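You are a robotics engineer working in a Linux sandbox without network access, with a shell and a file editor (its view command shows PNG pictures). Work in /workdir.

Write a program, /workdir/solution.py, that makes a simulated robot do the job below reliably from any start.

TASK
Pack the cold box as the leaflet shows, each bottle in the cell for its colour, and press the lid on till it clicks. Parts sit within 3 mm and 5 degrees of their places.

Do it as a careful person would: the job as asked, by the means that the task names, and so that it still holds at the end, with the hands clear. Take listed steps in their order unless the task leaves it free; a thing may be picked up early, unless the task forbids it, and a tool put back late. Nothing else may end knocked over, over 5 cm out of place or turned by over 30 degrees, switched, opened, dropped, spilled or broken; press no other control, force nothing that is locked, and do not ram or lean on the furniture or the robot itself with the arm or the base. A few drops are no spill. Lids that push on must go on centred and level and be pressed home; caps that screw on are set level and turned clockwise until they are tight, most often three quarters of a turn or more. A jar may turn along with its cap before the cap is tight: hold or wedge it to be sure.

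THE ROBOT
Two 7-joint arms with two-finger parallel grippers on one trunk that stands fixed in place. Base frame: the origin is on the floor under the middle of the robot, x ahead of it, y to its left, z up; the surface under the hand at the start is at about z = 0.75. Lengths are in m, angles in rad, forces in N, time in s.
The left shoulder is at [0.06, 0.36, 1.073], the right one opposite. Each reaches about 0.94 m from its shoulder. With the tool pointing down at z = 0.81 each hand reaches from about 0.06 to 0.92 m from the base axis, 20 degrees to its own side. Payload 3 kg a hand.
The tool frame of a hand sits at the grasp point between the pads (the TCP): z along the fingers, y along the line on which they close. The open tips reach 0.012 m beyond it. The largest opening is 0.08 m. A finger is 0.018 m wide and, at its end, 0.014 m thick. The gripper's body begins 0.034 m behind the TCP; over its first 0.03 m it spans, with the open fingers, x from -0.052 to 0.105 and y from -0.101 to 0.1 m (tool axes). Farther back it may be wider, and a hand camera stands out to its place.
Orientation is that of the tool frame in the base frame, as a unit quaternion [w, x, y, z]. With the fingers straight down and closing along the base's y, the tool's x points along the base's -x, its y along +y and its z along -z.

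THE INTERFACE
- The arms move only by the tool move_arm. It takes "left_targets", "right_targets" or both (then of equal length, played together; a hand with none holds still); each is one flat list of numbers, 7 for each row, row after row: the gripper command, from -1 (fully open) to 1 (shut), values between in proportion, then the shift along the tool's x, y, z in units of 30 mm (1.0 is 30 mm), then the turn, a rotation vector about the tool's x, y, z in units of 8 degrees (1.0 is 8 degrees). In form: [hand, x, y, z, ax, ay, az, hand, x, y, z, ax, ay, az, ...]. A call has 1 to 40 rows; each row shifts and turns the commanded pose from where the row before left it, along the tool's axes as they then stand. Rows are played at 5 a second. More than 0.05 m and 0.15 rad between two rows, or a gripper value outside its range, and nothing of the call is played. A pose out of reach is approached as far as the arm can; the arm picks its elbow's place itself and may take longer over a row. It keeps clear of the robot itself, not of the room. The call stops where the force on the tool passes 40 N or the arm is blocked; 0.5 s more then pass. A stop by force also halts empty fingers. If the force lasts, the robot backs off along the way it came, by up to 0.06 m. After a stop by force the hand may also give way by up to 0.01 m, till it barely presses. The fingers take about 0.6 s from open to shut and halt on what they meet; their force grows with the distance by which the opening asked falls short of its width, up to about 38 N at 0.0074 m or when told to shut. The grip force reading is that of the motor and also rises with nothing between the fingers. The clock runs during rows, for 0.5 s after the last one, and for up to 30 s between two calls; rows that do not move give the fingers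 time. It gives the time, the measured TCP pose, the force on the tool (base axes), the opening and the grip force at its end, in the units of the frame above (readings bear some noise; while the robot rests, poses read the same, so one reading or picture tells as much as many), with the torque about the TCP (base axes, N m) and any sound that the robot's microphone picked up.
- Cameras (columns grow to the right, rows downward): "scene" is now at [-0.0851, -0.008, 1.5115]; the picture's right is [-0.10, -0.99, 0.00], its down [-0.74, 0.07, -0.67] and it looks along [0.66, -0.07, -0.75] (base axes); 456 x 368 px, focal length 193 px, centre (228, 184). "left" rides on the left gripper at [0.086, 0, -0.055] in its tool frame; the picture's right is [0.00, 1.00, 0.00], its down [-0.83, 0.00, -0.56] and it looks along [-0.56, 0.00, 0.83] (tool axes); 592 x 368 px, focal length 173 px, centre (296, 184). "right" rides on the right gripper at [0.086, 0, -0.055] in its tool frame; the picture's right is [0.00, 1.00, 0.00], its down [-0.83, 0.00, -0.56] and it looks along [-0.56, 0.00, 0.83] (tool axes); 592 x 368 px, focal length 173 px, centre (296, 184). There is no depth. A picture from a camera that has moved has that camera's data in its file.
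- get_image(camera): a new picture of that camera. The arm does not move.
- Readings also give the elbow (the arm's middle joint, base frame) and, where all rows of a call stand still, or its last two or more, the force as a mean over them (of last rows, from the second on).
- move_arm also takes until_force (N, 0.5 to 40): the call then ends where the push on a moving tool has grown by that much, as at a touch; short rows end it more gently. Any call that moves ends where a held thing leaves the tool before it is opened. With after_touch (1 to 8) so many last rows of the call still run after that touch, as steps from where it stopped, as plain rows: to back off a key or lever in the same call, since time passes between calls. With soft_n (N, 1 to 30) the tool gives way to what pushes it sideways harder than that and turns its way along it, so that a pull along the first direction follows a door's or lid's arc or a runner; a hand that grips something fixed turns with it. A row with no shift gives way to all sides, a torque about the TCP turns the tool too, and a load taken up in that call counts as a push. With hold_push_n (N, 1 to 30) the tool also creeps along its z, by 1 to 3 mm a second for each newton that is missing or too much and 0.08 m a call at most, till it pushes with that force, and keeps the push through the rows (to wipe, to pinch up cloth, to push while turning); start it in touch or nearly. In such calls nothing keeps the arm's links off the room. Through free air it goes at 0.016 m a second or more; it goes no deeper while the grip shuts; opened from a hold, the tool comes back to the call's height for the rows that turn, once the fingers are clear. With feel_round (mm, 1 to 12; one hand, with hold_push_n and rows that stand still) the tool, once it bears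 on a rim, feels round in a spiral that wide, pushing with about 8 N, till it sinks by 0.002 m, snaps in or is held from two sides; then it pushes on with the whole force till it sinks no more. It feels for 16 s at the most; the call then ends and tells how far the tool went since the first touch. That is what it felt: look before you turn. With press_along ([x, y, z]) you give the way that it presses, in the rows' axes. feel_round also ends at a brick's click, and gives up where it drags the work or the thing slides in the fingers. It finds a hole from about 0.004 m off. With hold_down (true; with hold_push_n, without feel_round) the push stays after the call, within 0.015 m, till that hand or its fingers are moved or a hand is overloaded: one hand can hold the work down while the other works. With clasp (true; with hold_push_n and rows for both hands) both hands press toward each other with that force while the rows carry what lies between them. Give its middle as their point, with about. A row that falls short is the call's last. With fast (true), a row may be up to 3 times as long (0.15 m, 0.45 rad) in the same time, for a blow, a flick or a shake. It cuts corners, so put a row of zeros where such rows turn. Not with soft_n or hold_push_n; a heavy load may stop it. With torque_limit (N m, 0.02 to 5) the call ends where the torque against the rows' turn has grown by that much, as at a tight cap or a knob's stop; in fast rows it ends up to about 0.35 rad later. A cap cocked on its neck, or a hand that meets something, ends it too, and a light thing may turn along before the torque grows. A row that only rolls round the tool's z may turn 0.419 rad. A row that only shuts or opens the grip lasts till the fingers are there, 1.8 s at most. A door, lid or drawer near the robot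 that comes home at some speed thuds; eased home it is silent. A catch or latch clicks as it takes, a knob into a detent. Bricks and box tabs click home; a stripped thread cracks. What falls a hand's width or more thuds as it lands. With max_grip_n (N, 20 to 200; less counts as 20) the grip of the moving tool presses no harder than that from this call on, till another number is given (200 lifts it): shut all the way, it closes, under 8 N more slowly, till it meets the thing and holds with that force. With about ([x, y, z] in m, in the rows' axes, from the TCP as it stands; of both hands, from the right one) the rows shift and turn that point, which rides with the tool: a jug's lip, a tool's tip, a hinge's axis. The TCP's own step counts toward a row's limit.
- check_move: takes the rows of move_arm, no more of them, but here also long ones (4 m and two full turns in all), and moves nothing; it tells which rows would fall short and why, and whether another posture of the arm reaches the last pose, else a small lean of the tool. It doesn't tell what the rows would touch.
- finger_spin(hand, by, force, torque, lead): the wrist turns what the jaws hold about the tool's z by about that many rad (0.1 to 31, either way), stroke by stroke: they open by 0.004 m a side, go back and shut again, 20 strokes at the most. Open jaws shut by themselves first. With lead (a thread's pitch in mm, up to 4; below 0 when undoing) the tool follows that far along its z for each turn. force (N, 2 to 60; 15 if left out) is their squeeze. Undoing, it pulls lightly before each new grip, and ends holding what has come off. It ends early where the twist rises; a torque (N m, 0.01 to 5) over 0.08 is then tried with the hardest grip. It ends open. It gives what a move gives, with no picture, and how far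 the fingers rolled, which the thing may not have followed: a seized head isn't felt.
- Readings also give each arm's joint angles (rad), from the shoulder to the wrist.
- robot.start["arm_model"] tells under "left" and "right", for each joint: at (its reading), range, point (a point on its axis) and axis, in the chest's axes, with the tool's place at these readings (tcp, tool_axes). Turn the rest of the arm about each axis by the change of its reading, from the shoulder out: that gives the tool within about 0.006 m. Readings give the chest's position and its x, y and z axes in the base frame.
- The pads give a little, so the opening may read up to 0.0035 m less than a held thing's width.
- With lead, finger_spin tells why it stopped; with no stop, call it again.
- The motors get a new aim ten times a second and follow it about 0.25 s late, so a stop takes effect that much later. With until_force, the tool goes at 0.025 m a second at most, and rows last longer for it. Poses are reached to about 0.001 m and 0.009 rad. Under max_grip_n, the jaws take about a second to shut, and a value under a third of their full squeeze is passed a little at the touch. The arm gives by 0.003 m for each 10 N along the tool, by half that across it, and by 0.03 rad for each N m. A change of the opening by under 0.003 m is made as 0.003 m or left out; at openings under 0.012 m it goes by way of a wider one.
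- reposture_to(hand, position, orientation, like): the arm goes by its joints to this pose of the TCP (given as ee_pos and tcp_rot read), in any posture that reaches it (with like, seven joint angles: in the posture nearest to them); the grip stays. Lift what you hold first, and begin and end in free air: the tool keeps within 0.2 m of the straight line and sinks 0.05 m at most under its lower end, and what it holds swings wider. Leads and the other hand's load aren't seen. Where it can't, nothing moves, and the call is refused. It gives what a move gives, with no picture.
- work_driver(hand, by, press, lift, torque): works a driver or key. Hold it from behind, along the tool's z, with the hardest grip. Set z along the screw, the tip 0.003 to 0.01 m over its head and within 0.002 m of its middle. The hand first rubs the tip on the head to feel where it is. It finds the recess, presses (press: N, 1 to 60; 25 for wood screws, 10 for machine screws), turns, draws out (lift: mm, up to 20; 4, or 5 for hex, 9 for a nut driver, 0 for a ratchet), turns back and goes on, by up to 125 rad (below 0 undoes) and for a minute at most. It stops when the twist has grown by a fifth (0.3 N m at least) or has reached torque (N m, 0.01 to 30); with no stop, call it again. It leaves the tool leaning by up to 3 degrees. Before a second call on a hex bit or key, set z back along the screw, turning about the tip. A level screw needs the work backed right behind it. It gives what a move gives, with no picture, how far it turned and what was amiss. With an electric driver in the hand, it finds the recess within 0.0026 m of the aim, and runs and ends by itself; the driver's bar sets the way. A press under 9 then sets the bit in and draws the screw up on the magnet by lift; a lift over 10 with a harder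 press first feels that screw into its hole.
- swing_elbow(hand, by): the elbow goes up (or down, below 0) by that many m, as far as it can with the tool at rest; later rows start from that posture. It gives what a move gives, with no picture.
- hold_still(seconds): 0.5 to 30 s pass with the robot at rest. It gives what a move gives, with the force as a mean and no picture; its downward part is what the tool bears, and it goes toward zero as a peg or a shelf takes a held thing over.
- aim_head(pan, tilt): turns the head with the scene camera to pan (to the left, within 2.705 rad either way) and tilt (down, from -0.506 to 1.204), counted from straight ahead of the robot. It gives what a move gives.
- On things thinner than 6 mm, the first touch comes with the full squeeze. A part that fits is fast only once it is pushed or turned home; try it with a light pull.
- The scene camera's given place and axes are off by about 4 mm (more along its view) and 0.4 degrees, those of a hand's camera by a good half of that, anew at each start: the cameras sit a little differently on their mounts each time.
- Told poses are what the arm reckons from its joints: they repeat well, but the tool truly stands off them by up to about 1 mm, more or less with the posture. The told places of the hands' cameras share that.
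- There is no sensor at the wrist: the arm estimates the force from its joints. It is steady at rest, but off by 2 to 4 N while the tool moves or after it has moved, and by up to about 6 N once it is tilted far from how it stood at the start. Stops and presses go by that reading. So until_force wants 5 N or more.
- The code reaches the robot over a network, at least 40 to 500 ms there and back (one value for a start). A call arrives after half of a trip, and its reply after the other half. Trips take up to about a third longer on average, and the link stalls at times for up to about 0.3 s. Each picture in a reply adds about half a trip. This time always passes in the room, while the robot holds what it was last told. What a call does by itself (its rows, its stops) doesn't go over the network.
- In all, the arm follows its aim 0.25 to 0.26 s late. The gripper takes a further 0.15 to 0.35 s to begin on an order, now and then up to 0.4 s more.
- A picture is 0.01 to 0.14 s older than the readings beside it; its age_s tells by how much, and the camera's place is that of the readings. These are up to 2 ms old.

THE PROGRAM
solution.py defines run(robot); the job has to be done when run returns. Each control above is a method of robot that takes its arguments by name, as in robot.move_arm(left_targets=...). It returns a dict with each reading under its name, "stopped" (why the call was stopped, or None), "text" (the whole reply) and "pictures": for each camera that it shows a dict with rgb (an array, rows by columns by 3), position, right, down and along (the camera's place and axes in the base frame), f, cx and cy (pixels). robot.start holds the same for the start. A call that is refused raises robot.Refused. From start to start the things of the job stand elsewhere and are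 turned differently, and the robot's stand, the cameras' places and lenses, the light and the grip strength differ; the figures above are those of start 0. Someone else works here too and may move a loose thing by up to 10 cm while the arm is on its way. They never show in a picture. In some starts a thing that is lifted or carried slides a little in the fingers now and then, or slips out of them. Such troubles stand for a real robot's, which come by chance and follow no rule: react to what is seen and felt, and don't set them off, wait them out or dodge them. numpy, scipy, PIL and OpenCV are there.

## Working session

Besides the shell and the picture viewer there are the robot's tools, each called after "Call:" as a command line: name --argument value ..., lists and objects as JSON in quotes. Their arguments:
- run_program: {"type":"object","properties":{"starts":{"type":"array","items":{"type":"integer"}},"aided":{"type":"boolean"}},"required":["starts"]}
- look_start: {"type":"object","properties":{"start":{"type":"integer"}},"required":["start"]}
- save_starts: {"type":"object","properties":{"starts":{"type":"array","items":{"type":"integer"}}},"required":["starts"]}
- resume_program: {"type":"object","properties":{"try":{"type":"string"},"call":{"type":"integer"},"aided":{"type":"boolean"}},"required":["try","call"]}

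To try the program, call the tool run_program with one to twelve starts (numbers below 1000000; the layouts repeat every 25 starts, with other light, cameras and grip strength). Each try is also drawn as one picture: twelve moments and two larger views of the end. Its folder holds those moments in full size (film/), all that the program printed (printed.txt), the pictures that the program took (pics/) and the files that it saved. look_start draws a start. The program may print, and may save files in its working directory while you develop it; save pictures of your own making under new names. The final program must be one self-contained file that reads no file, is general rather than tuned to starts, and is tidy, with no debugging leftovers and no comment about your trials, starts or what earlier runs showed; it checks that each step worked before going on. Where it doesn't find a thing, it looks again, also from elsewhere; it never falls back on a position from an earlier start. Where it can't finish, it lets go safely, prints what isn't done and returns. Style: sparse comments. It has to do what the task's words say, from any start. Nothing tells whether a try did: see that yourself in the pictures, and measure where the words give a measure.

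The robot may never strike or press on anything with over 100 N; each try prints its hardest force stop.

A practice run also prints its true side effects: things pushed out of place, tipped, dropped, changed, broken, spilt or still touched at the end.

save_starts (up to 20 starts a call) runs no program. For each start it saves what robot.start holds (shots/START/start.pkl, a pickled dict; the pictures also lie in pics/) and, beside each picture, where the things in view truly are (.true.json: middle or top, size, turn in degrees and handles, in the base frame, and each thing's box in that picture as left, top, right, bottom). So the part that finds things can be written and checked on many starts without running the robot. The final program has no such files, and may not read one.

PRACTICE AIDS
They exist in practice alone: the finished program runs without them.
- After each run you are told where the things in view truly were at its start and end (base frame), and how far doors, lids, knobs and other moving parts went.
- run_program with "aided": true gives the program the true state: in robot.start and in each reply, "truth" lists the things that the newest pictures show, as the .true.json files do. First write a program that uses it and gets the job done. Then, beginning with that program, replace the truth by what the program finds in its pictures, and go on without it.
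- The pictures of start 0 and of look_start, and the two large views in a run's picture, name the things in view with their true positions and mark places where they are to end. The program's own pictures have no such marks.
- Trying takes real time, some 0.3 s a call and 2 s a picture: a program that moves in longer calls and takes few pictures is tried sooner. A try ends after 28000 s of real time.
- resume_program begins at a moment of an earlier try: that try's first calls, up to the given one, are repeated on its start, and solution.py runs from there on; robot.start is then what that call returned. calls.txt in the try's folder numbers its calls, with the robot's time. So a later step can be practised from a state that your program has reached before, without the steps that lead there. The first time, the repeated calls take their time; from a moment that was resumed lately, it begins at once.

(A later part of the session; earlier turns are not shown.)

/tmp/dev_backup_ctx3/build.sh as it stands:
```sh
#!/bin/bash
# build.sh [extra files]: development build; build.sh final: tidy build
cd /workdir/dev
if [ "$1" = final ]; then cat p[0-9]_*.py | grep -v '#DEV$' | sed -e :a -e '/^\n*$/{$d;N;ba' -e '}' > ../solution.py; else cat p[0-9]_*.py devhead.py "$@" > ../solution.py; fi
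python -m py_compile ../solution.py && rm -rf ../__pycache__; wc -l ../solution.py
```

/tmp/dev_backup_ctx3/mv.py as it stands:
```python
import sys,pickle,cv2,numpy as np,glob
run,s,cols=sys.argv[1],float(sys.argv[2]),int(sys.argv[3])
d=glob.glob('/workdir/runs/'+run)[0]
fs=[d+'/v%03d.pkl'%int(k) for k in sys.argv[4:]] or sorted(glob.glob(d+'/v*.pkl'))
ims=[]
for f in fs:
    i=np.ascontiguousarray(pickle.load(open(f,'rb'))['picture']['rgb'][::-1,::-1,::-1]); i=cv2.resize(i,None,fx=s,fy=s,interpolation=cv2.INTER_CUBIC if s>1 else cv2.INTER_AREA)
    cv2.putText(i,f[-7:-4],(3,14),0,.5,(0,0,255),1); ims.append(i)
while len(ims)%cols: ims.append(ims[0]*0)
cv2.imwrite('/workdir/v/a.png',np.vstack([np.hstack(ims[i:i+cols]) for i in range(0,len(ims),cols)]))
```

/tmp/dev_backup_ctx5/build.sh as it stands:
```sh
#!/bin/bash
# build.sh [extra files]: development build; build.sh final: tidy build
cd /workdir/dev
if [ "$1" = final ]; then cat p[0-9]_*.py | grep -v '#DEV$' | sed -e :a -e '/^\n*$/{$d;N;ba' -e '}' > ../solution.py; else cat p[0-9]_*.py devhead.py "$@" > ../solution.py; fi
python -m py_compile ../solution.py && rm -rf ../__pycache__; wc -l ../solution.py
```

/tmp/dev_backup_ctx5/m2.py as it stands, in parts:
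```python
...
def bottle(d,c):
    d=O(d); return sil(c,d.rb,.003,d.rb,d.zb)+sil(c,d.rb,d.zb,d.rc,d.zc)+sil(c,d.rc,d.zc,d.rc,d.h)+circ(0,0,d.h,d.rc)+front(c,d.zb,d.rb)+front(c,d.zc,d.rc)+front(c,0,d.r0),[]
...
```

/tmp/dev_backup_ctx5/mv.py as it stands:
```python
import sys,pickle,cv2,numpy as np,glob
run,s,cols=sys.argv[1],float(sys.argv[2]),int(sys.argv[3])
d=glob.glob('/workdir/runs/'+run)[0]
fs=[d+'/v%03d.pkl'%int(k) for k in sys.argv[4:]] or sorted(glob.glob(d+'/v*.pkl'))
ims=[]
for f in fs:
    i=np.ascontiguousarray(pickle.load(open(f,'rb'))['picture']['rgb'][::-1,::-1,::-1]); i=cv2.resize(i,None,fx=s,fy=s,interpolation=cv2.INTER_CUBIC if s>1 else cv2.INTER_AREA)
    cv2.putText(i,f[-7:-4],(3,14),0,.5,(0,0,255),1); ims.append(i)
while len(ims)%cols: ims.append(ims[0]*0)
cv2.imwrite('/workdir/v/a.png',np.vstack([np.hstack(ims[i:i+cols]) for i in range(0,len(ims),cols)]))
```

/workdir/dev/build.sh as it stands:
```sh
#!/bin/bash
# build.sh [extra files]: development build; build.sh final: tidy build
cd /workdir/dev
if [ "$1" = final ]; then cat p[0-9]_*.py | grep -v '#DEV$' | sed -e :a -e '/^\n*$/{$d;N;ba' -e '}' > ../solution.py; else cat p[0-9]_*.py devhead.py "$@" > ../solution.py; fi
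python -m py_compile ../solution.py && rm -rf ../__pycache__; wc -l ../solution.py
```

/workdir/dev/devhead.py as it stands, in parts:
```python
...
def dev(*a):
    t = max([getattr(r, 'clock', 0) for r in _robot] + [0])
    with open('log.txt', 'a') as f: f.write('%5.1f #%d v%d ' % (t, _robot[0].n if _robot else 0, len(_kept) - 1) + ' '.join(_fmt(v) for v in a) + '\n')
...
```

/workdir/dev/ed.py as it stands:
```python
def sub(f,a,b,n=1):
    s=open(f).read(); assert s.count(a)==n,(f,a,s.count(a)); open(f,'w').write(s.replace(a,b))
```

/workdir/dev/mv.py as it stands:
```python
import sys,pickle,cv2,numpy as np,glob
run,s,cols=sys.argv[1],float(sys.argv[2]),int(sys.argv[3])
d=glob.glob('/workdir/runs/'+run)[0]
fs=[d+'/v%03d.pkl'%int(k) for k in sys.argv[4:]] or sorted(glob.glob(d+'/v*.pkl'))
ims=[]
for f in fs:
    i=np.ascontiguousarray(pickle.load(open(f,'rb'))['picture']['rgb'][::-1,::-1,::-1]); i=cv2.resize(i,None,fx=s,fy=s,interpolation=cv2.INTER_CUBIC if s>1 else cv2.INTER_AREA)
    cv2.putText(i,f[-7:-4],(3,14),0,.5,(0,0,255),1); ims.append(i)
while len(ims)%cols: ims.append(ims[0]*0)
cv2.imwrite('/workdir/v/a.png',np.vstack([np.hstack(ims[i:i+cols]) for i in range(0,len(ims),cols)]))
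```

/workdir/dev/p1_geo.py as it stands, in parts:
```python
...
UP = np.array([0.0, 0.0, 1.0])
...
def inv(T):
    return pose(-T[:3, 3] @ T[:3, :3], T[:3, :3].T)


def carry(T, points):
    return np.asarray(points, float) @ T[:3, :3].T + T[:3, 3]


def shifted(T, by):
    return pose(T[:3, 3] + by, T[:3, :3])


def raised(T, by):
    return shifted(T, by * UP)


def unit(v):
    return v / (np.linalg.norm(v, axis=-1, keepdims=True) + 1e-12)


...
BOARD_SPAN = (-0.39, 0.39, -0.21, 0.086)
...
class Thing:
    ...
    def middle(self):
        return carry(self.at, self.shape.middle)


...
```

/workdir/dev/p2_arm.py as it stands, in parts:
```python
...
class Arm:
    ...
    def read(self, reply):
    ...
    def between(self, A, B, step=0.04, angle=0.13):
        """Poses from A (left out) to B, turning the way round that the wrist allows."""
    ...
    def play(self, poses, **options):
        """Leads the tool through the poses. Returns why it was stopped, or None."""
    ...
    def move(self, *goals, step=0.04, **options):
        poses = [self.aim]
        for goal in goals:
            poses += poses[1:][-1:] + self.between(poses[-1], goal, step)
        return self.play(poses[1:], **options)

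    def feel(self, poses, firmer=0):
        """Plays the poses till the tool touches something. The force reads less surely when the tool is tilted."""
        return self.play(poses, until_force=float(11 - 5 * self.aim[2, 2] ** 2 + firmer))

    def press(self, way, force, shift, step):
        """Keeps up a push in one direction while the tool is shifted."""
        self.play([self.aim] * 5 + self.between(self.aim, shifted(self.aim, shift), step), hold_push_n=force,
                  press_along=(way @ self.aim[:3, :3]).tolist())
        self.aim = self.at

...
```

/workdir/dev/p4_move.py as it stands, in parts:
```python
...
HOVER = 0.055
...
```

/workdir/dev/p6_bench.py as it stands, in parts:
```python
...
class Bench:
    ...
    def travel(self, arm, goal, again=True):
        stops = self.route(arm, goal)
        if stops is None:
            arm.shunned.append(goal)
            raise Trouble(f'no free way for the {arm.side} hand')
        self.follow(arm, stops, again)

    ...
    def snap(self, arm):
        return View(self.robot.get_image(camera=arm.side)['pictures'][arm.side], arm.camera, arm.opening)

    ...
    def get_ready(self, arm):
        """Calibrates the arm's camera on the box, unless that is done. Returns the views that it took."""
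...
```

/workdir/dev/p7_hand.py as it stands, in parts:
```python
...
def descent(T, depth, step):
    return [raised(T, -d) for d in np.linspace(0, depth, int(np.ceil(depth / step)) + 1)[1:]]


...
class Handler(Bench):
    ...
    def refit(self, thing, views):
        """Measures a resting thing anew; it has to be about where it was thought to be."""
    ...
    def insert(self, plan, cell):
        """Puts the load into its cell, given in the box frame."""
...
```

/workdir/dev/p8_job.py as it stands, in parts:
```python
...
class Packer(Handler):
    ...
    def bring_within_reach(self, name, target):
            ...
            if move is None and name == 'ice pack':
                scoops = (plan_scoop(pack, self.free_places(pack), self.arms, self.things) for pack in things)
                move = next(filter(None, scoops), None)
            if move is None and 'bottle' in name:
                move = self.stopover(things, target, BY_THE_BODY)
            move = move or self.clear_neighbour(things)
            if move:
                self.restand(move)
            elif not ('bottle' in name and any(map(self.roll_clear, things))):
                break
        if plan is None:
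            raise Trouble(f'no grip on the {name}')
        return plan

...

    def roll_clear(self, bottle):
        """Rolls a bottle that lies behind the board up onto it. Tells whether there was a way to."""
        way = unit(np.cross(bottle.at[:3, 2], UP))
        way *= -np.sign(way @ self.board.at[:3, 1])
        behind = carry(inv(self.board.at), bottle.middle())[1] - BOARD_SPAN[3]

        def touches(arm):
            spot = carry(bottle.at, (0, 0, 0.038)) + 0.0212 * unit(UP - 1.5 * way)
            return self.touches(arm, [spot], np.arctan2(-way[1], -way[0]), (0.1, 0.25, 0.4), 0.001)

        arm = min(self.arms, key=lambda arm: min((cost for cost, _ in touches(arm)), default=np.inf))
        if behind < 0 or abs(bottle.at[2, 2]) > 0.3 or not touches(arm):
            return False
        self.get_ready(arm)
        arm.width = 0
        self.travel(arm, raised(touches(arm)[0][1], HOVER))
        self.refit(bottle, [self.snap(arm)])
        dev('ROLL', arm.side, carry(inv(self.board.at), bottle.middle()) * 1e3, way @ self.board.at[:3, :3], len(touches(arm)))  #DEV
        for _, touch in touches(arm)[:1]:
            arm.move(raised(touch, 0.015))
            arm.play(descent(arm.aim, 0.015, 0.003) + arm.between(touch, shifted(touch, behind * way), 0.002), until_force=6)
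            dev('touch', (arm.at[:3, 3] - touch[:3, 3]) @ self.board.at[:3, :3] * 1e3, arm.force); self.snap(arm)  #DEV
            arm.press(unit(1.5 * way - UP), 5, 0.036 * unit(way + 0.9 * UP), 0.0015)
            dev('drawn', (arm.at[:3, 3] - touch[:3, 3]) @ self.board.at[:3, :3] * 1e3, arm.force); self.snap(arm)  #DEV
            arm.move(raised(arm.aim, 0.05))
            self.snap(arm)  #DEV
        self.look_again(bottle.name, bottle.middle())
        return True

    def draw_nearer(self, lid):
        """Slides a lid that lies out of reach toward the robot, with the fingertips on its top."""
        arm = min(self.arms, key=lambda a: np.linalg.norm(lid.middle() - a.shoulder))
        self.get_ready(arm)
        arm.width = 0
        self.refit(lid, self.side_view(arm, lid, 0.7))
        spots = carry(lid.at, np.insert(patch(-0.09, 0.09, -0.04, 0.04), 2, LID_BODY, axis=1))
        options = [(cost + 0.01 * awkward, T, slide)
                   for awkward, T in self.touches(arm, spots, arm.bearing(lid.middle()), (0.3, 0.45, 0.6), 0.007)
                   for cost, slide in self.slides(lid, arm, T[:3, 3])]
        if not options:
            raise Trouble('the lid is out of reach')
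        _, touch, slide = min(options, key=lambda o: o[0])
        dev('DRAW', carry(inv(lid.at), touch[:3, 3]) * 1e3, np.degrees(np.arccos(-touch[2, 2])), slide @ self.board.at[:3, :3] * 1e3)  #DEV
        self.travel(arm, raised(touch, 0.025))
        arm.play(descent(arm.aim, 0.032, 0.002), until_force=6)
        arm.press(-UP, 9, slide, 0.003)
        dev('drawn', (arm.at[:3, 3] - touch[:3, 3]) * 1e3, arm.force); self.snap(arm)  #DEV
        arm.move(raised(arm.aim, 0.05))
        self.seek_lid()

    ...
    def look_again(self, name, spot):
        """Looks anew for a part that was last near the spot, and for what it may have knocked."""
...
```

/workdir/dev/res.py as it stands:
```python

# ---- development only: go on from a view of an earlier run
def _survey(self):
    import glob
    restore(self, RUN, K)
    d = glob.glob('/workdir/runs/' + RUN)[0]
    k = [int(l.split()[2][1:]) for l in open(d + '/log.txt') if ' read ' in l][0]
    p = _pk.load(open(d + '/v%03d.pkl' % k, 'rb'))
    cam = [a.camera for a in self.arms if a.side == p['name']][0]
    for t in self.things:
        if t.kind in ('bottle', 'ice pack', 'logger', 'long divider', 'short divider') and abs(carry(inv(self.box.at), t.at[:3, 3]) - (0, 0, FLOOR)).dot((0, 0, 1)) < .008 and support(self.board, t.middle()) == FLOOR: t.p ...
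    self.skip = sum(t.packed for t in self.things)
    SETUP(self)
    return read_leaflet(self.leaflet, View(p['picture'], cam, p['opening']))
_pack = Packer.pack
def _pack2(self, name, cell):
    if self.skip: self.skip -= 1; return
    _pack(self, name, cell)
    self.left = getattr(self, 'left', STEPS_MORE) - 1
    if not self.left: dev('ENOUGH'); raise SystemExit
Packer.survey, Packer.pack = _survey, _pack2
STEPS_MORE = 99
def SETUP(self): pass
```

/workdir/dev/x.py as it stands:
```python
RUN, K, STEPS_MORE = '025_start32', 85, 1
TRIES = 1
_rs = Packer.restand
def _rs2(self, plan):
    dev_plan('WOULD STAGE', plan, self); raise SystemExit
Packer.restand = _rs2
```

Call:
resume_program --try "025_start32" --call 282

```text
start 32: the program ran to its end; ended at 848 s after 148 calls; force stops 0; side effects: none; picture: runs/058_start32/film.png
truly, at the start (base frame, m): long divider middle [0.672, 0.077, 0.787], turned -135.0 degrees; short divider middle [0.679, 0.163, 0.787], turned -135.0 degrees; short divider middle [0.587, 0.071, 0.787], turned -135.0 degrees; ice pack middle [0.469, -0.094, 0.802], turned -135.0 degrees; ice pack middle [0.412, -0.151, 0.802], turned -135.0 degrees; pink yoghurt bottle middle [0.612, -0.278, 0.805], turned 122.0 degrees; yellow yoghurt bottle middle [0.587, -0.014, 0.805], turned 33.0 degrees; green yoghurt bottle middle [0.568, -0.122, 0.805], turned -29.0 degrees; yellow yoghurt bottle middle [0.46, -0.436, 0.796], turned -153.0 degrees; green yoghurt bottle middle [0.546, -0.317, 0.805], turned -102.0 degrees; pink yoghurt bottle middle [0.482, -0.012, 0.805], turned 46.0 degrees; temperature logger middle [0.54, -0.037, 0.803], turned -135.0 degrees; cold box lid middle [0.931, 0.252, 0.795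], turned -20.0 degrees; cold box leaflet middle [0.67, -0.46, 0.883], turned -136.0 degrees; cold box middle [0.739, -0.032, 0.801], turned -135.0 degrees; packing board middle [0.695, 0.012, 0.767], turned -135.0 degrees
truly, at the end (base frame, m): long divider middle [0.739, -0.032, 0.803], turned -135.0 degrees; ice pack middle [0.664, -0.107, 0.818], turned -135.0 degrees; ice pack middle [0.815, 0.044, 0.818], turned -135.0 degrees; pink yoghurt bottle middle [0.796, -0.015, 0.821], turned 46.0 degrees; yellow yoghurt bottle middle [0.76, -0.05, 0.821], turned 33.0 degrees; green yoghurt bottle middle [0.723, -0.087, 0.821], turned -28.0 degrees; yellow yoghurt bottle middle [0.754, 0.025, 0.821], turned 15.0 degrees; green yoghurt bottle middle [0.655, -0.319, 0.771], turned 135.0 degrees; pink yoghurt bottle middle [0.481, -0.012, 0.805], turned 46.0 degrees; cold box lid middle [0.931, 0.252, 0.795], turned -20.0 degrees; cold box leaflet middle [0.67, -0.46, 0.883], turned -136.0 degrees
Stopped: no grip on the green bottle. Not done: green bottle, pink bottle, lid.
```

```bash
cd /workdir/runs/058_start32; grep -v "steady\|hop" log.txt | head -50 | cut -c1-200
```

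```text
  0.0 #0 v-1 read [-1.0 4.0] [9.8 9.7 9.8]
  0.0 #0 v-1 read [0.0 2.0] [9.3 9.4 8.5]
542.5 #1 v-1 KEY right joints allow a turn about the tool's z of [1.571, -5.411]
542.5 #2 v0 refit green bottle [83.9] 153 [-1.5 1.5 0.2 14.7 28.3 -0.0] 72.9 71.4 0.948
542.5 #2 v0 ROLL right [263.9 140.5 12.2] [-0.2 -1.0 0.0] 2
549.0 #4 v0 touch [-7.9 -30.0 1.7] [1.7 -1.0 1.7]
555.4 #6 v1 drawn [-15.2 -61.5 19.0] [2.1 -1.4 -0.8]
575.1 #23 v10 bottle pink 0.749 0.866 [167.6 -196.4 45.4] 0.423
575.1 #23 v10 bottle green 0.641 0.847 [263.5 131.9 11.8] 90.4
594.9 #25 v11 refit green bottle [77.8] 134 [-0.6 0.5 0.5 -0.3 9.7 -0.0] 57.2 60.7 0.988
594.9 #25 v11 ROLL right [263.0 131.5 12.4] [-0.1 -1.0 0.0] 3
600.4 #27 v11 touch [-3.0 -24.9 1.0] [0.4 -1.7 2.1]
607.0 #29 v12 drawn [-6.6 -57.9 19.4] [0.5 -1.8 -0.6]
626.7 #46 v21 bottle green 0.801 0.84 [260.6 144.3 11.4] 91.3
626.7 #46 v21 bottle pink 0.762 0.871 [167.7 -196.4 45.4] 0.226
645.2 #48 v22 refit green bottle [80.8] 153 [-0.8 1.0 0.6 9.3 8.2 0.0] 71.8 71.4 0.994
645.2 #48 v22 ROLL right [260.0 143.3 12.2] [-0.0 -1.0 0.0] 2
652.6 #50 v22 touch [-0.9 -40.6 1.2] [1.0 -1.9 1.7]
659.1 #52 v23 drawn [-1.4 -71.1 19.9] [1.3 -0.9 -0.5]
683.1 #72 v31 STRAIGHTENED right [-5.9 -5.2 -0.1 25.8 -0.1 10.8 0.0]
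685.9 #74 v32 bottle pink 0.74 0.872 [167.5 -196.3 45.6] 0.203
685.9 #74 v32 bottle green 0.616 0.843 [262.9 137.7 11.9] 91.4
704.6 #76 v33 refit green bottle [82.5] 153 [-0.1 0.6 0.5 5.8 3.6 0.0] 72.1 72.2 0.996
704.6 #76 v33 ROLL right [262.4 137.1 12.0] [-0.0 -1.0 0.0] 2
711.4 #78 v33 touch [-1.1 -34.5 1.9] [1.6 -3.7 2.2]
717.8 #80 v34 drawn [-2.3 -64.4 20.1] [2.4 -1.2 0.4]
736.7 #97 v43 bottle green 0.812 0.825 [262.5 144.2 11.6] 91.4
736.7 #97 v43 bottle pink 0.757 0.874 [167.5 -196.3 45.6] 0.22
755.0 #99 v44 refit green bottle [81.2] 153 [-0.8 0.9 0.7 6.2 2.5 0.0] 72.4 72.7 0.993
755.0 #99 v44 ROLL right [261.8 143.2 12.3] [-0.0 -1.0 0.0] 2
762.5 #101 v44 touch [-0.7 -42.1 2.3] [3.2 -2.7 1.3]
769.0 #103 v45 drawn [-1.1 -74.2 19.7] [2.1 -1.5 0.8]
788.2 #120 v54 bottle pink 0.759 0.855 [167.7 -196.6 45.4] 0.219
788.2 #120 v54 bottle green 0.677 0.839 [264.0 141.4 11.7] 91.5
805.4 #122 v55 refit green bottle [81.2] 153 [-0.6 0.6 0.5 4.8 5.3 0.0] 73.1 73.3 0.989
805.4 #122 v55 ROLL right [263.5 140.8 12.3] [-0.0 -1.0 0.0] 2
812.3 #124 v55 touch [-1.3 -38.2 1.8] [1.3 -1.8 3.1]
818.8 #126 v56 drawn [-2.6 -69.6 19.9] [1.6 -1.6 -0.6]
838.4 #143 v65 bottle green 0.809 0.831 [263.2 144.3 12.0] 91.4
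838.4 #143 v65 bottle pink 0.752 0.874 [167.9 -196.5 45.7] 0.342
838.4 #143 v65 TROUBLE no grip on the green bottle
838.4 #143 v65 FAILED no grip on the green bottle
847.9 #148 v65 STRAIGHTENED right [-5.9 -5.2 -0.1 25.8 -0.1 10.8 0.1]
```

```bash
cd /workdir/dev; python mv.py 058_start32 0.7 3 23 24 25 45 46 47
```

```text
(no output)
```

View /workdir/v/a.png

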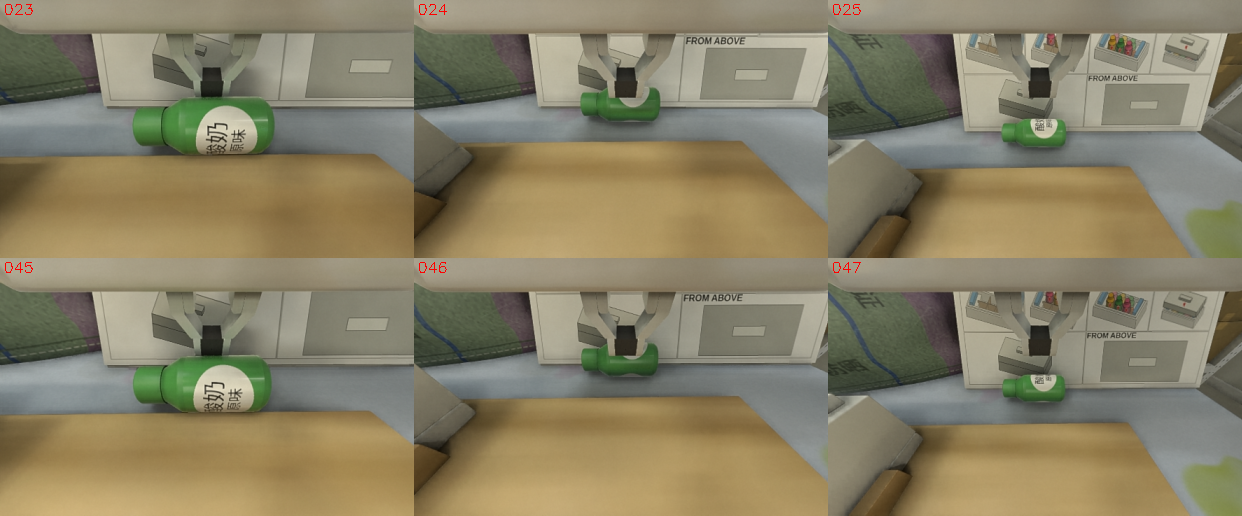

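```bash
cd /workdir/dev; cat > /tmp/e.py <<'E'
import sys; sys.path.insert(0,'/workdir/dev')
from ed import sub
sub('p2_arm.py','''    def press(self, way, force, shift, step):
        """Keeps up a push in one direction while the tool is shifted."""
        self.play([self.aim] * 5 + self.between(self.aim, shifted(self.aim, shift), step), hold_push_n=force,
                  press_along=(way @ self.aim[:3, :3]).tolist())
''','''    def press(self, way, force, shifts):
        """Keeps up a push in one direction while the tool goes through the shifts."""
        self.play([self.aim] * 4 + [shifted(self.aim, shift) for shift in shifts], hold_push_n=force,
                  press_along=(way @ self.aim[:3, :3]).tolist())
''',1)
sub('p8_job.py',"arm.press(-UP, 9, slide, 0.003)","arm.press(-UP, 9, np.linspace((0, 0, 0), slide, 20))",1)
sub('p8_job.py',"            arm.press(unit(1.5 * way - UP), 5, 0.036 * unit(way + 0.9 * UP), 0.0015)\n",
'''            arc = np.array([0.042 * (np.cos(a) * UP - np.sin(a) * way) for a in np.linspace(0.96, -0.25, 36)])
            arm.press(unit(0.7 * way - UP), 7, arc - arc[0])
''',1)
E
python /tmp/e.py; ./build.sh res.py x.py
```

```text
2379 ../solution.py
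```

Call:
resume_program --try "025_start32" --call 282

```text
start 32: the program ran to its end; ended at 724 s after 97 calls; force stops 0; side effects: none; picture: runs/059_start32/film.png
truly, at the start (base frame, m): long divider middle [0.672, 0.077, 0.787], turned -135.0 degrees; short divider middle [0.679, 0.163, 0.787], turned -135.0 degrees; short divider middle [0.587, 0.071, 0.787], turned -135.0 degrees; ice pack middle [0.469, -0.094, 0.802], turned -135.0 degrees; ice pack middle [0.412, -0.151, 0.802], turned -135.0 degrees; pink yoghurt bottle middle [0.612, -0.278, 0.805], turned 122.0 degrees; yellow yoghurt bottle middle [0.587, -0.014, 0.805], turned 33.0 degrees; green yoghurt bottle middle [0.568, -0.122, 0.805], turned -29.0 degrees; yellow yoghurt bottle middle [0.46, -0.436, 0.796], turned -153.0 degrees; green yoghurt bottle middle [0.546, -0.317, 0.805], turned -102.0 degrees; pink yoghurt bottle middle [0.482, -0.012, 0.805], turned 46.0 degrees; temperature logger middle [0.54, -0.037, 0.803], turned -135.0 degrees; cold box lid middle [0.931, 0.252, 0.795], turned -20.0 degrees; cold box leaflet middle [0.67, -0.46, 0.883], turned -136.0 degrees; cold box middle [0.739, -0.032, 0.801], turned -135.0 degrees; packing board middle [0.695, 0.012, 0.767], turned -135.0 degrees
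truly, at the end (base frame, m): long divider middle [0.739, -0.032, 0.803], turned -135.0 degrees; short divider middle [0.722, -0.049, 0.803], turned 135.0 degrees; short divider middle [0.756, -0.014, 0.803], turned 136.0 degrees; ice pack middle [0.664, -0.107, 0.818], turned -135.0 degrees; ice pack middle [0.815, 0.044, 0.818], turned -135.0 degrees; pink yoghurt bottle middle [0.796, -0.015, 0.821], turned 46.0 degrees; yellow yoghurt bottle middle [0.76, -0.05, 0.821], turned 33.0 degrees; green yoghurt bottle middle [0.723, -0.087, 0.821], turned -28.0 degrees; yellow yoghurt bottle middle [0.754, 0.025, 0.821], turned 14.0 degrees; green yoghurt bottle middle [0.615, -0.269, 0.78], turned -44.0 degrees; pink yoghurt bottle middle [0.481, -0.012, 0.805], turned 46.0 degrees; temperature logger middle [0.66, -0.074, 0.819], turned -120.0 degrees; cold box lid middle [0.931, 0.252, 0.795], turned -20.0 degrees; cold box leaflet middle [0.671, -0.461, 0.883], turned -136.0 degrees; cold box middle [0.739, -0.032, 0.801], turned -135.0 degrees; packing board middle [0.695, 0.012, 0.767], turned -135.0 degrees
```

```bash
cd /workdir/runs/059_start32; grep -v "steady\|hop" log.txt | head -50 | cut -c1-200
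```

```text
  0.0 #0 v-1 read [-1.0 4.0] [9.8 9.7 9.8]
  0.0 #0 v-1 read [0.0 2.0] [9.3 9.4 8.5]
538.6 #1 v-1 KEY right joints allow a turn about the tool's z of [1.571, -5.411]
538.6 #2 v0 refit green bottle [82.4] 153 [-1.2 1.7 0.0 23.4 29.5 -0.0] 69.6 69.6 0.947
538.6 #2 v0 ROLL right [264.0 140.3 11.9] [-0.2 -1.0 0.0] 2
545.6 #4 v0 touch [-7.5 -29.8 1.6] [2.5 -3.5 1.7]
554.3 #6 v1 drawn [-19.7 -86.9 -1.5] [1.3 -2.2 1.0]
572.9 #23 v10 bottle pink 0.752 0.871 [167.9 -196.4 45.7] 0.369
572.9 #23 v10 bottle green 0.631 0.824 [261.3 129.7 11.7] 90.4
588.5 #25 v11 refit green bottle [77.9] 136 [-0.8 0.4 0.2 7.4 14.7 -0.0] 56.2 56.4 0.99
588.5 #25 v11 ROLL right [261.1 129.4 12.5] [-0.1 -1.0 0.0] 3
594.0 #27 v11 touch [-1.8 -23.6 1.1] [2.6 -2.0 1.2]
602.7 #29 v12 drawn [-6.9 -69.3 17.9] [-0.2 -1.8 5.1]
621.2 #46 v21 bottle pink 0.757 0.883 [167.8 -196.4 45.3] 0.435
621.2 #46 v21 bottle green 0.725 0.827 [257.8 144.0 11.6] 91.1
635.8 #48 v22 refit green bottle [83.6] 153 [-0.3 0.7 0.5 6.1 7.0 0.0] 75.2 75.9 0.993
635.8 #48 v22 ROLL right [257.3 143.2 11.9] [-0.0 -1.0 0.0] 2
638.8 #50 v22 touch [-0.3 -0.6 1.2] [0.0 0.1 1.5]
647.5 #52 v23 drawn [-0.8 -49.3 9.0] [5.6 -7.4 7.2]
672.6 #72 v31 STRAIGHTENED right [-5.9 -5.2 -0.1 25.8 -0.1 10.8 0.0]
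675.0 #74 v32 bottle pink 0.751 0.876 [167.8 -196.5 45.6] 0.399
675.0 #74 v32 bottle green 0.591 0.828 [259.6 137.2 11.8] 91.1
688.9 #76 v33 refit green bottle [83.7] 153 [-0.3 0.6 0.5 -1.8 8.2 0.0] 72.9 73.4 0.993
688.9 #76 v33 ROLL right [259.1 136.7 12.2] [-0.0 -1.0 0.0] 2
695.6 #78 v33 touch [-1.6 -32.9 0.7] [1.2 -1.2 1.2]
704.3 #80 v34 drawn [-4.3 -78.8 18.0] [-0.2 -2.5 7.3]
723.4 #97 v43 bottle pink 0.755 0.86 [167.5 -196.6 45.3] 0.164
723.4 #97 v43 bottle green 0.718 0.858 [256.1 80.2 20.6] 91
723.4 #97 v43 WOULD STAGE green bottle right [0.0 0.0 86.5] lean 72 skew 0 drop 0.004 cost 3.78 from [302.1 79.5 21.5] tilt 91 to [315.0 -20.0 -0.0]
```

```bash
cd /workdir/dev; cat > /tmp/e.py <<'E'
import sys; sys.path.insert(0,'/workdir/dev')
from ed import sub
sub('p8_job.py','''            arc = np.array([0.042 * (np.cos(a) * UP - np.sin(a) * way) for a in np.linspace(0.96, -0.25, 36)])
''','''            arc = np.array([0.042 * (np.cos(max(a, 0)) * UP - np.sin(a) * way) for a in np.linspace(0.96, -0.6, 36)])
''',1)
E
python /tmp/e.py; cat > x.py <<'E'
RUN, K, STEPS_MORE = '048_start104', 100, 4
E
./build.sh res.py x.py
```

```text
2374 ../solution.py
```

Call:
resume_program --try "048_start104" --call 314

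```text
start 104: the program ran to its end; ended at 1044 s after 167 calls; force stops 0; side effects: none; picture: runs/060_start104/film.png
truly, at the start (base frame, m): long divider middle [0.371, 0.53, 0.787], turned -90.0 degrees; short divider middle [0.315, 0.595, 0.787], turned -90.0 degrees; short divider middle [0.315, 0.465, 0.787], turned -90.0 degrees; ice pack middle [0.348, 0.265, 0.802], turned -90.0 degrees; ice pack middle [0.348, 0.185, 0.802], turned -90.0 degrees; pink yoghurt bottle middle [0.569, 0.236, 0.805], turned 55.0 degrees; yellow yoghurt bottle middle [0.455, 0.043, 0.771], turned 178.0 degrees; green yoghurt bottle middle [0.397, 0.047, 0.771], turned 2.0 degrees; yellow yoghurt bottle middle [0.536, 0.3, 0.805], turned -90.0 degrees; green yoghurt bottle middle [0.544, 0.042, 0.771], turned -1.0 degrees; pink yoghurt bottle middle [0.289, 0.125, 0.805], turned 95.0 degrees; temperature logger middle [0.358, 0.355, 0.803], turned -90.0 degrees; cold box lid middle [0.447, 0.816, 0.795], turned 171.0 degrees; cold box middle [0.495, 0.5, 0.801], turned -90.0 degrees; packing board middle [0.433, 0.5, 0.767], turned -90.0 degrees; cold box leaflet middle [0.73, 0.152, 0.883], turned -90.0 degrees
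truly, at the end (base frame, m): long divider middle [0.495, 0.5, 0.803], turned -90.0 degrees; short divider middle [0.495, 0.525, 0.803], turned 177.0 degrees; short divider middle [0.495, 0.474, 0.803], turned 180.0 degrees; ice pack middle [0.495, 0.393, 0.818], turned -90.0 degrees; ice pack middle [0.495, 0.607, 0.818], turned -90.0 degrees; pink yoghurt bottle middle [0.523, 0.55, 0.821], turned 100.0 degrees; yellow yoghurt bottle middle [0.469, 0.552, 0.821], turned 116.0 degrees; green yoghurt bottle middle [0.523, 0.45, 0.821], turned -68.0 degrees; yellow yoghurt bottle middle [0.523, 0.5, 0.821], turned -45.0 degrees; green yoghurt bottle middle [0.472, 0.503, 0.821], turned -4.0 degrees; pink yoghurt bottle middle [0.471, 0.452, 0.821], turned -175.0 degrees; temperature logger middle [0.468, 0.414, 0.819], turned 15.0 degrees; cold box lid middle [0.447, 0.816, 0.795], turned 171.0 degrees; cold box middle [0.495, 0.499, 0.801], turned -90.0 degrees; packing board middle [0.433, 0.5, 0.767], turned -90.0 degrees; woven sack middle [0.791, 0.605, 1.122]
Trying again: the green bottle did not come up.
Trying again: the left hand did not get through (stopped in row 1 (left hand): the held thing left the tool; the commanded pose is now the measured one).
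```

```bash
cd /workdir/runs/060_start104; grep -v "steady\|hop\|gauge\|refit\|shut\|KEY" log.txt | head -70 | cut -c1-180
```

```text
  0.0 #0 v-1 read [0.0 3.0] [9.8 9.3 9.4]
  0.0 #0 v-1 read [0.0 2.0] [8.7 9.0 8.5]
707.4 #2 v0 ROLL right [317.5 121.1 12.3] [-0.2 -1.0 -0.0] 2
711.7 #4 v0 touch [-3.7 -11.2 3.2] [-0.5 0.0 0.8]
720.4 #6 v1 drawn [-16.9 -72.1 16.4] [-1.9 -0.2 7.3]
744.6 #24 v10 bottle pink 0.806 0.833 [375.3 -205.1 46.3] 0.333
744.6 #24 v10 bottle yellow 0.687 0.856 [457.5 -38.9 11.9] 91.1
744.6 #24 v10 bottle green 0.67 0.891 [453.1 -96.6 13.3] 91.1
744.6 #24 v10 bottle green 0.627 0.768 [306.5 76.2 20.0] 90.7
744.6 #24 v10 STAGE green bottle left [-2.4 0.0 89.7] lean 36 skew 0 drop 0 cost 2.29 from [407.1 -97.1 14.2] tilt 91.1 to [350.0 -55.0 0.0]
770.9 #30 v11 STOP stopped in row 4 (left hand): the held thing left the tool; the commanded pose is now the measured one
770.9 #30 v11 TROUBLE the green bottle did not come up
800.3 #49 v18 bottle pink 0.849 0.819 [376.1 -205.9 45.3] 0.535
800.3 #49 v18 bottle green 0.736 0.884 [455.1 -104.4 12.0] 90.9
800.3 #49 v18 bottle yellow 0.691 0.839 [457.8 -39.0 12.0] 90.9
800.3 #49 v18 bottle green 0.625 0.752 [306.1 75.8 20.5] 90
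800.3 #49 v18 STAGE green bottle left [-2.4 0.0 89.7] lean 36 skew 0 drop 0 cost 2.17 from [409.2 -106.7 12.7] tilt 90.9 to [350.0 -55.0 0.0]
845.0 #60 v20 set 1.57 [1.2 -1.5 1.4]
847.7 #62 v20 PLAN green bottle left [0.0 0.0 86.5] lean 0 skew 135 drop 0 cost 0.0996 from [350.0 -55.0 0.0] tilt 0.0774 to [54.7 25.1 15.6]
865.2 #70 v20 STRAIGHTENED left [-5.9 -5.2 -0.1 25.8 -0.0 10.8 0.0]
885.5 #82 v23 down [0.8 0.2 1.6] [-0.7 -0.8 0.9] True
888.4 #85 v24 check green bottle 0.719 95 [0.1 -0.0 2.0 -1.6 22.3 -0.0] [0.8 0.4 1.5 4.3 12.2 10.0] 1
888.4 #85 v24 PLAN yellow bottle left [-2.4 0.0 89.7] lean 36 skew 0 drop 0 cost 2.15 from [411.9 -36.9 12.7] tilt 90.9 to [-50.9 -26.5 15.6]
913.8 #97 v27 down [-0.4 0.6 0.5] [0.2 -1.8 2.1] True
917.1 #100 v28 check yellow bottle 0.787 85 [0.6 0.7 0.1 7.9 -0.0 0.3] [0.7 0.4 0.6 4.9 9.4 10.0] 1
917.1 #100 v28 STAGE green bottle left [-6.2 0.0 89.7] lean 63 skew -15 drop 0 cost 4.43 from [352.1 75.9 20.5] tilt 90 to [350.0 -20.0 0.0]
938.8 #107 v29 STOP stopped in row 1 (left hand): the held thing left the tool; the commanded pose is now the measured one
938.8 #107 v29 TROUBLE the left hand did not get through (stopped in row 1 (left hand): the held thing left the tool; the commanded pose is now the measured one)
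963.6 #125 v36 bottle pink 0.792 0.859 [374.9 -204.9 46.3] 0.362
963.6 #125 v36 bottle green 0.586 0.72 [306.5 81.3 20.3] 90.1
963.6 #125 v36 STAGE green bottle left [6.2 0.0 89.7] lean -63 skew 165 drop 0 cost 4.2 from [352.3 77.4 20.4] tilt 90.1 to [350.0 50.0 0.0]
992.6 #135 v38 set 0.982 [0.5 -2.8 0.3]
995.5 #137 v38 PLAN green bottle left [0.0 0.0 86.5] lean 0 skew 30 drop 0 cost 0.0589 from [350.0 50.0 0.0] tilt 0.0774 to [-0.2 -26.6 15.3]
1016.8 #149 v41 down [1.3 0.1 0.2] [-0.6 -2.1 1.5] True
1019.5 #152 v42 check green bottle 0.678 83 [0.4 0.0 4.2 -5.9 7.4 -0.0] [0.8 0.4 1.4 5.4 13.6 10.0] 1
1019.5 #152 v42 PLAN pink bottle left [0.0 0.0 86.5] lean -12 skew 45 drop 0 cost 0.466 from [374.8 -205.1 0.3] tilt 0.362 to [51.2 -26.7 15.8]
1041.7 #164 v45 down [0.2 0.6 0.9] [-0.7 -0.7 2.0] True
1044.4 #167 v46 check pink bottle 0.826 89 [0.4 0.2 4.8 -10.3 12.0 -0.0] [0.8 0.4 1.8 4.0 11.9 10.0] 1
1044.4 #167 v46 ENOUGH
```

```bash
cd /workdir/dev; cat > /tmp/e.py <<'E'
f='p8_job.py'
s=open(f).read()
a=s.index('    def roll_clear'); b=s.index('    def draw_nearer')
s=s[:a]+'''    def roll_up(self, bottle):
        """Rolls a bottle that lies behind the board up onto it. Tells whether there was a way to try."""
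        way = unit(np.cross(bottle.at[:3, 2], UP))
        way *= -np.sign(way @ self.board.at[:3, 1])
        behind = carry(inv(self.board.at), bottle.middle())[1] - BOARD_SPAN[3]
        # The fingertip stays opposite the board's edge, about which the bottle turns.
        arc = np.array([0.0424 * (np.cos(max(a, 0)) * UP - np.sin(a) * way) for a in np.linspace(0.96, -0.6, 36)])

        def touches(arm):
            spot = carry(bottle.at, (0, 0, 0.038)) + arc[0] / 2
            return self.touches(arm, [spot], np.arctan2(-way[1], -way[0]), (0.1, 0.25, 0.4), 0.001)

        arm = min(self.arms, key=lambda arm: min((cost for cost, _ in touches(arm)), default=np.inf))
        if behind < 0 or abs(bottle.at[2, 2]) > 0.3 or not touches(arm):
            return False
        self.get_ready(arm)
        arm.width = 0
        self.travel(arm, raised(touches(arm)[0][1], HOVER))
        self.refit(bottle, [self.snap(arm)])
        dev('ROLL', arm.side, carry(inv(self.board.at), bottle.middle()) * 1e3, way @ self.board.at[:3, :3], len(touches(arm)))  #DEV
        for _, touch in touches(arm)[:1]:
            arm.move(raised(touch, 0.015))
            arm.feel(descent(arm.aim, 0.015, 0.003) + arm.between(touch, shifted(touch, behind * way), 0.002))
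            dev('touch', (arm.at[:3, 3] - touch[:3, 3]) @ self.board.at[:3, :3] * 1e3, arm.force); self.snap(arm)  #DEV
            arm.press(unit(0.7 * way - UP), 7, arc - arc[0])
            dev('drawn', (arm.at[:3, 3] - touch[:3, 3]) @ self.board.at[:3, :3] * 1e3, arm.force); self.snap(arm)  #DEV
            arm.move(raised(arm.aim, 0.05))
        self.look_again(bottle.name, bottle.middle())
        return True

'''+s[b:]
s=s.replace("self.roll_clear","self.roll_up")
open(f,'w').write(s)
E
python /tmp/e.py; ./build.sh
```

```text
2350 ../solution.py
```

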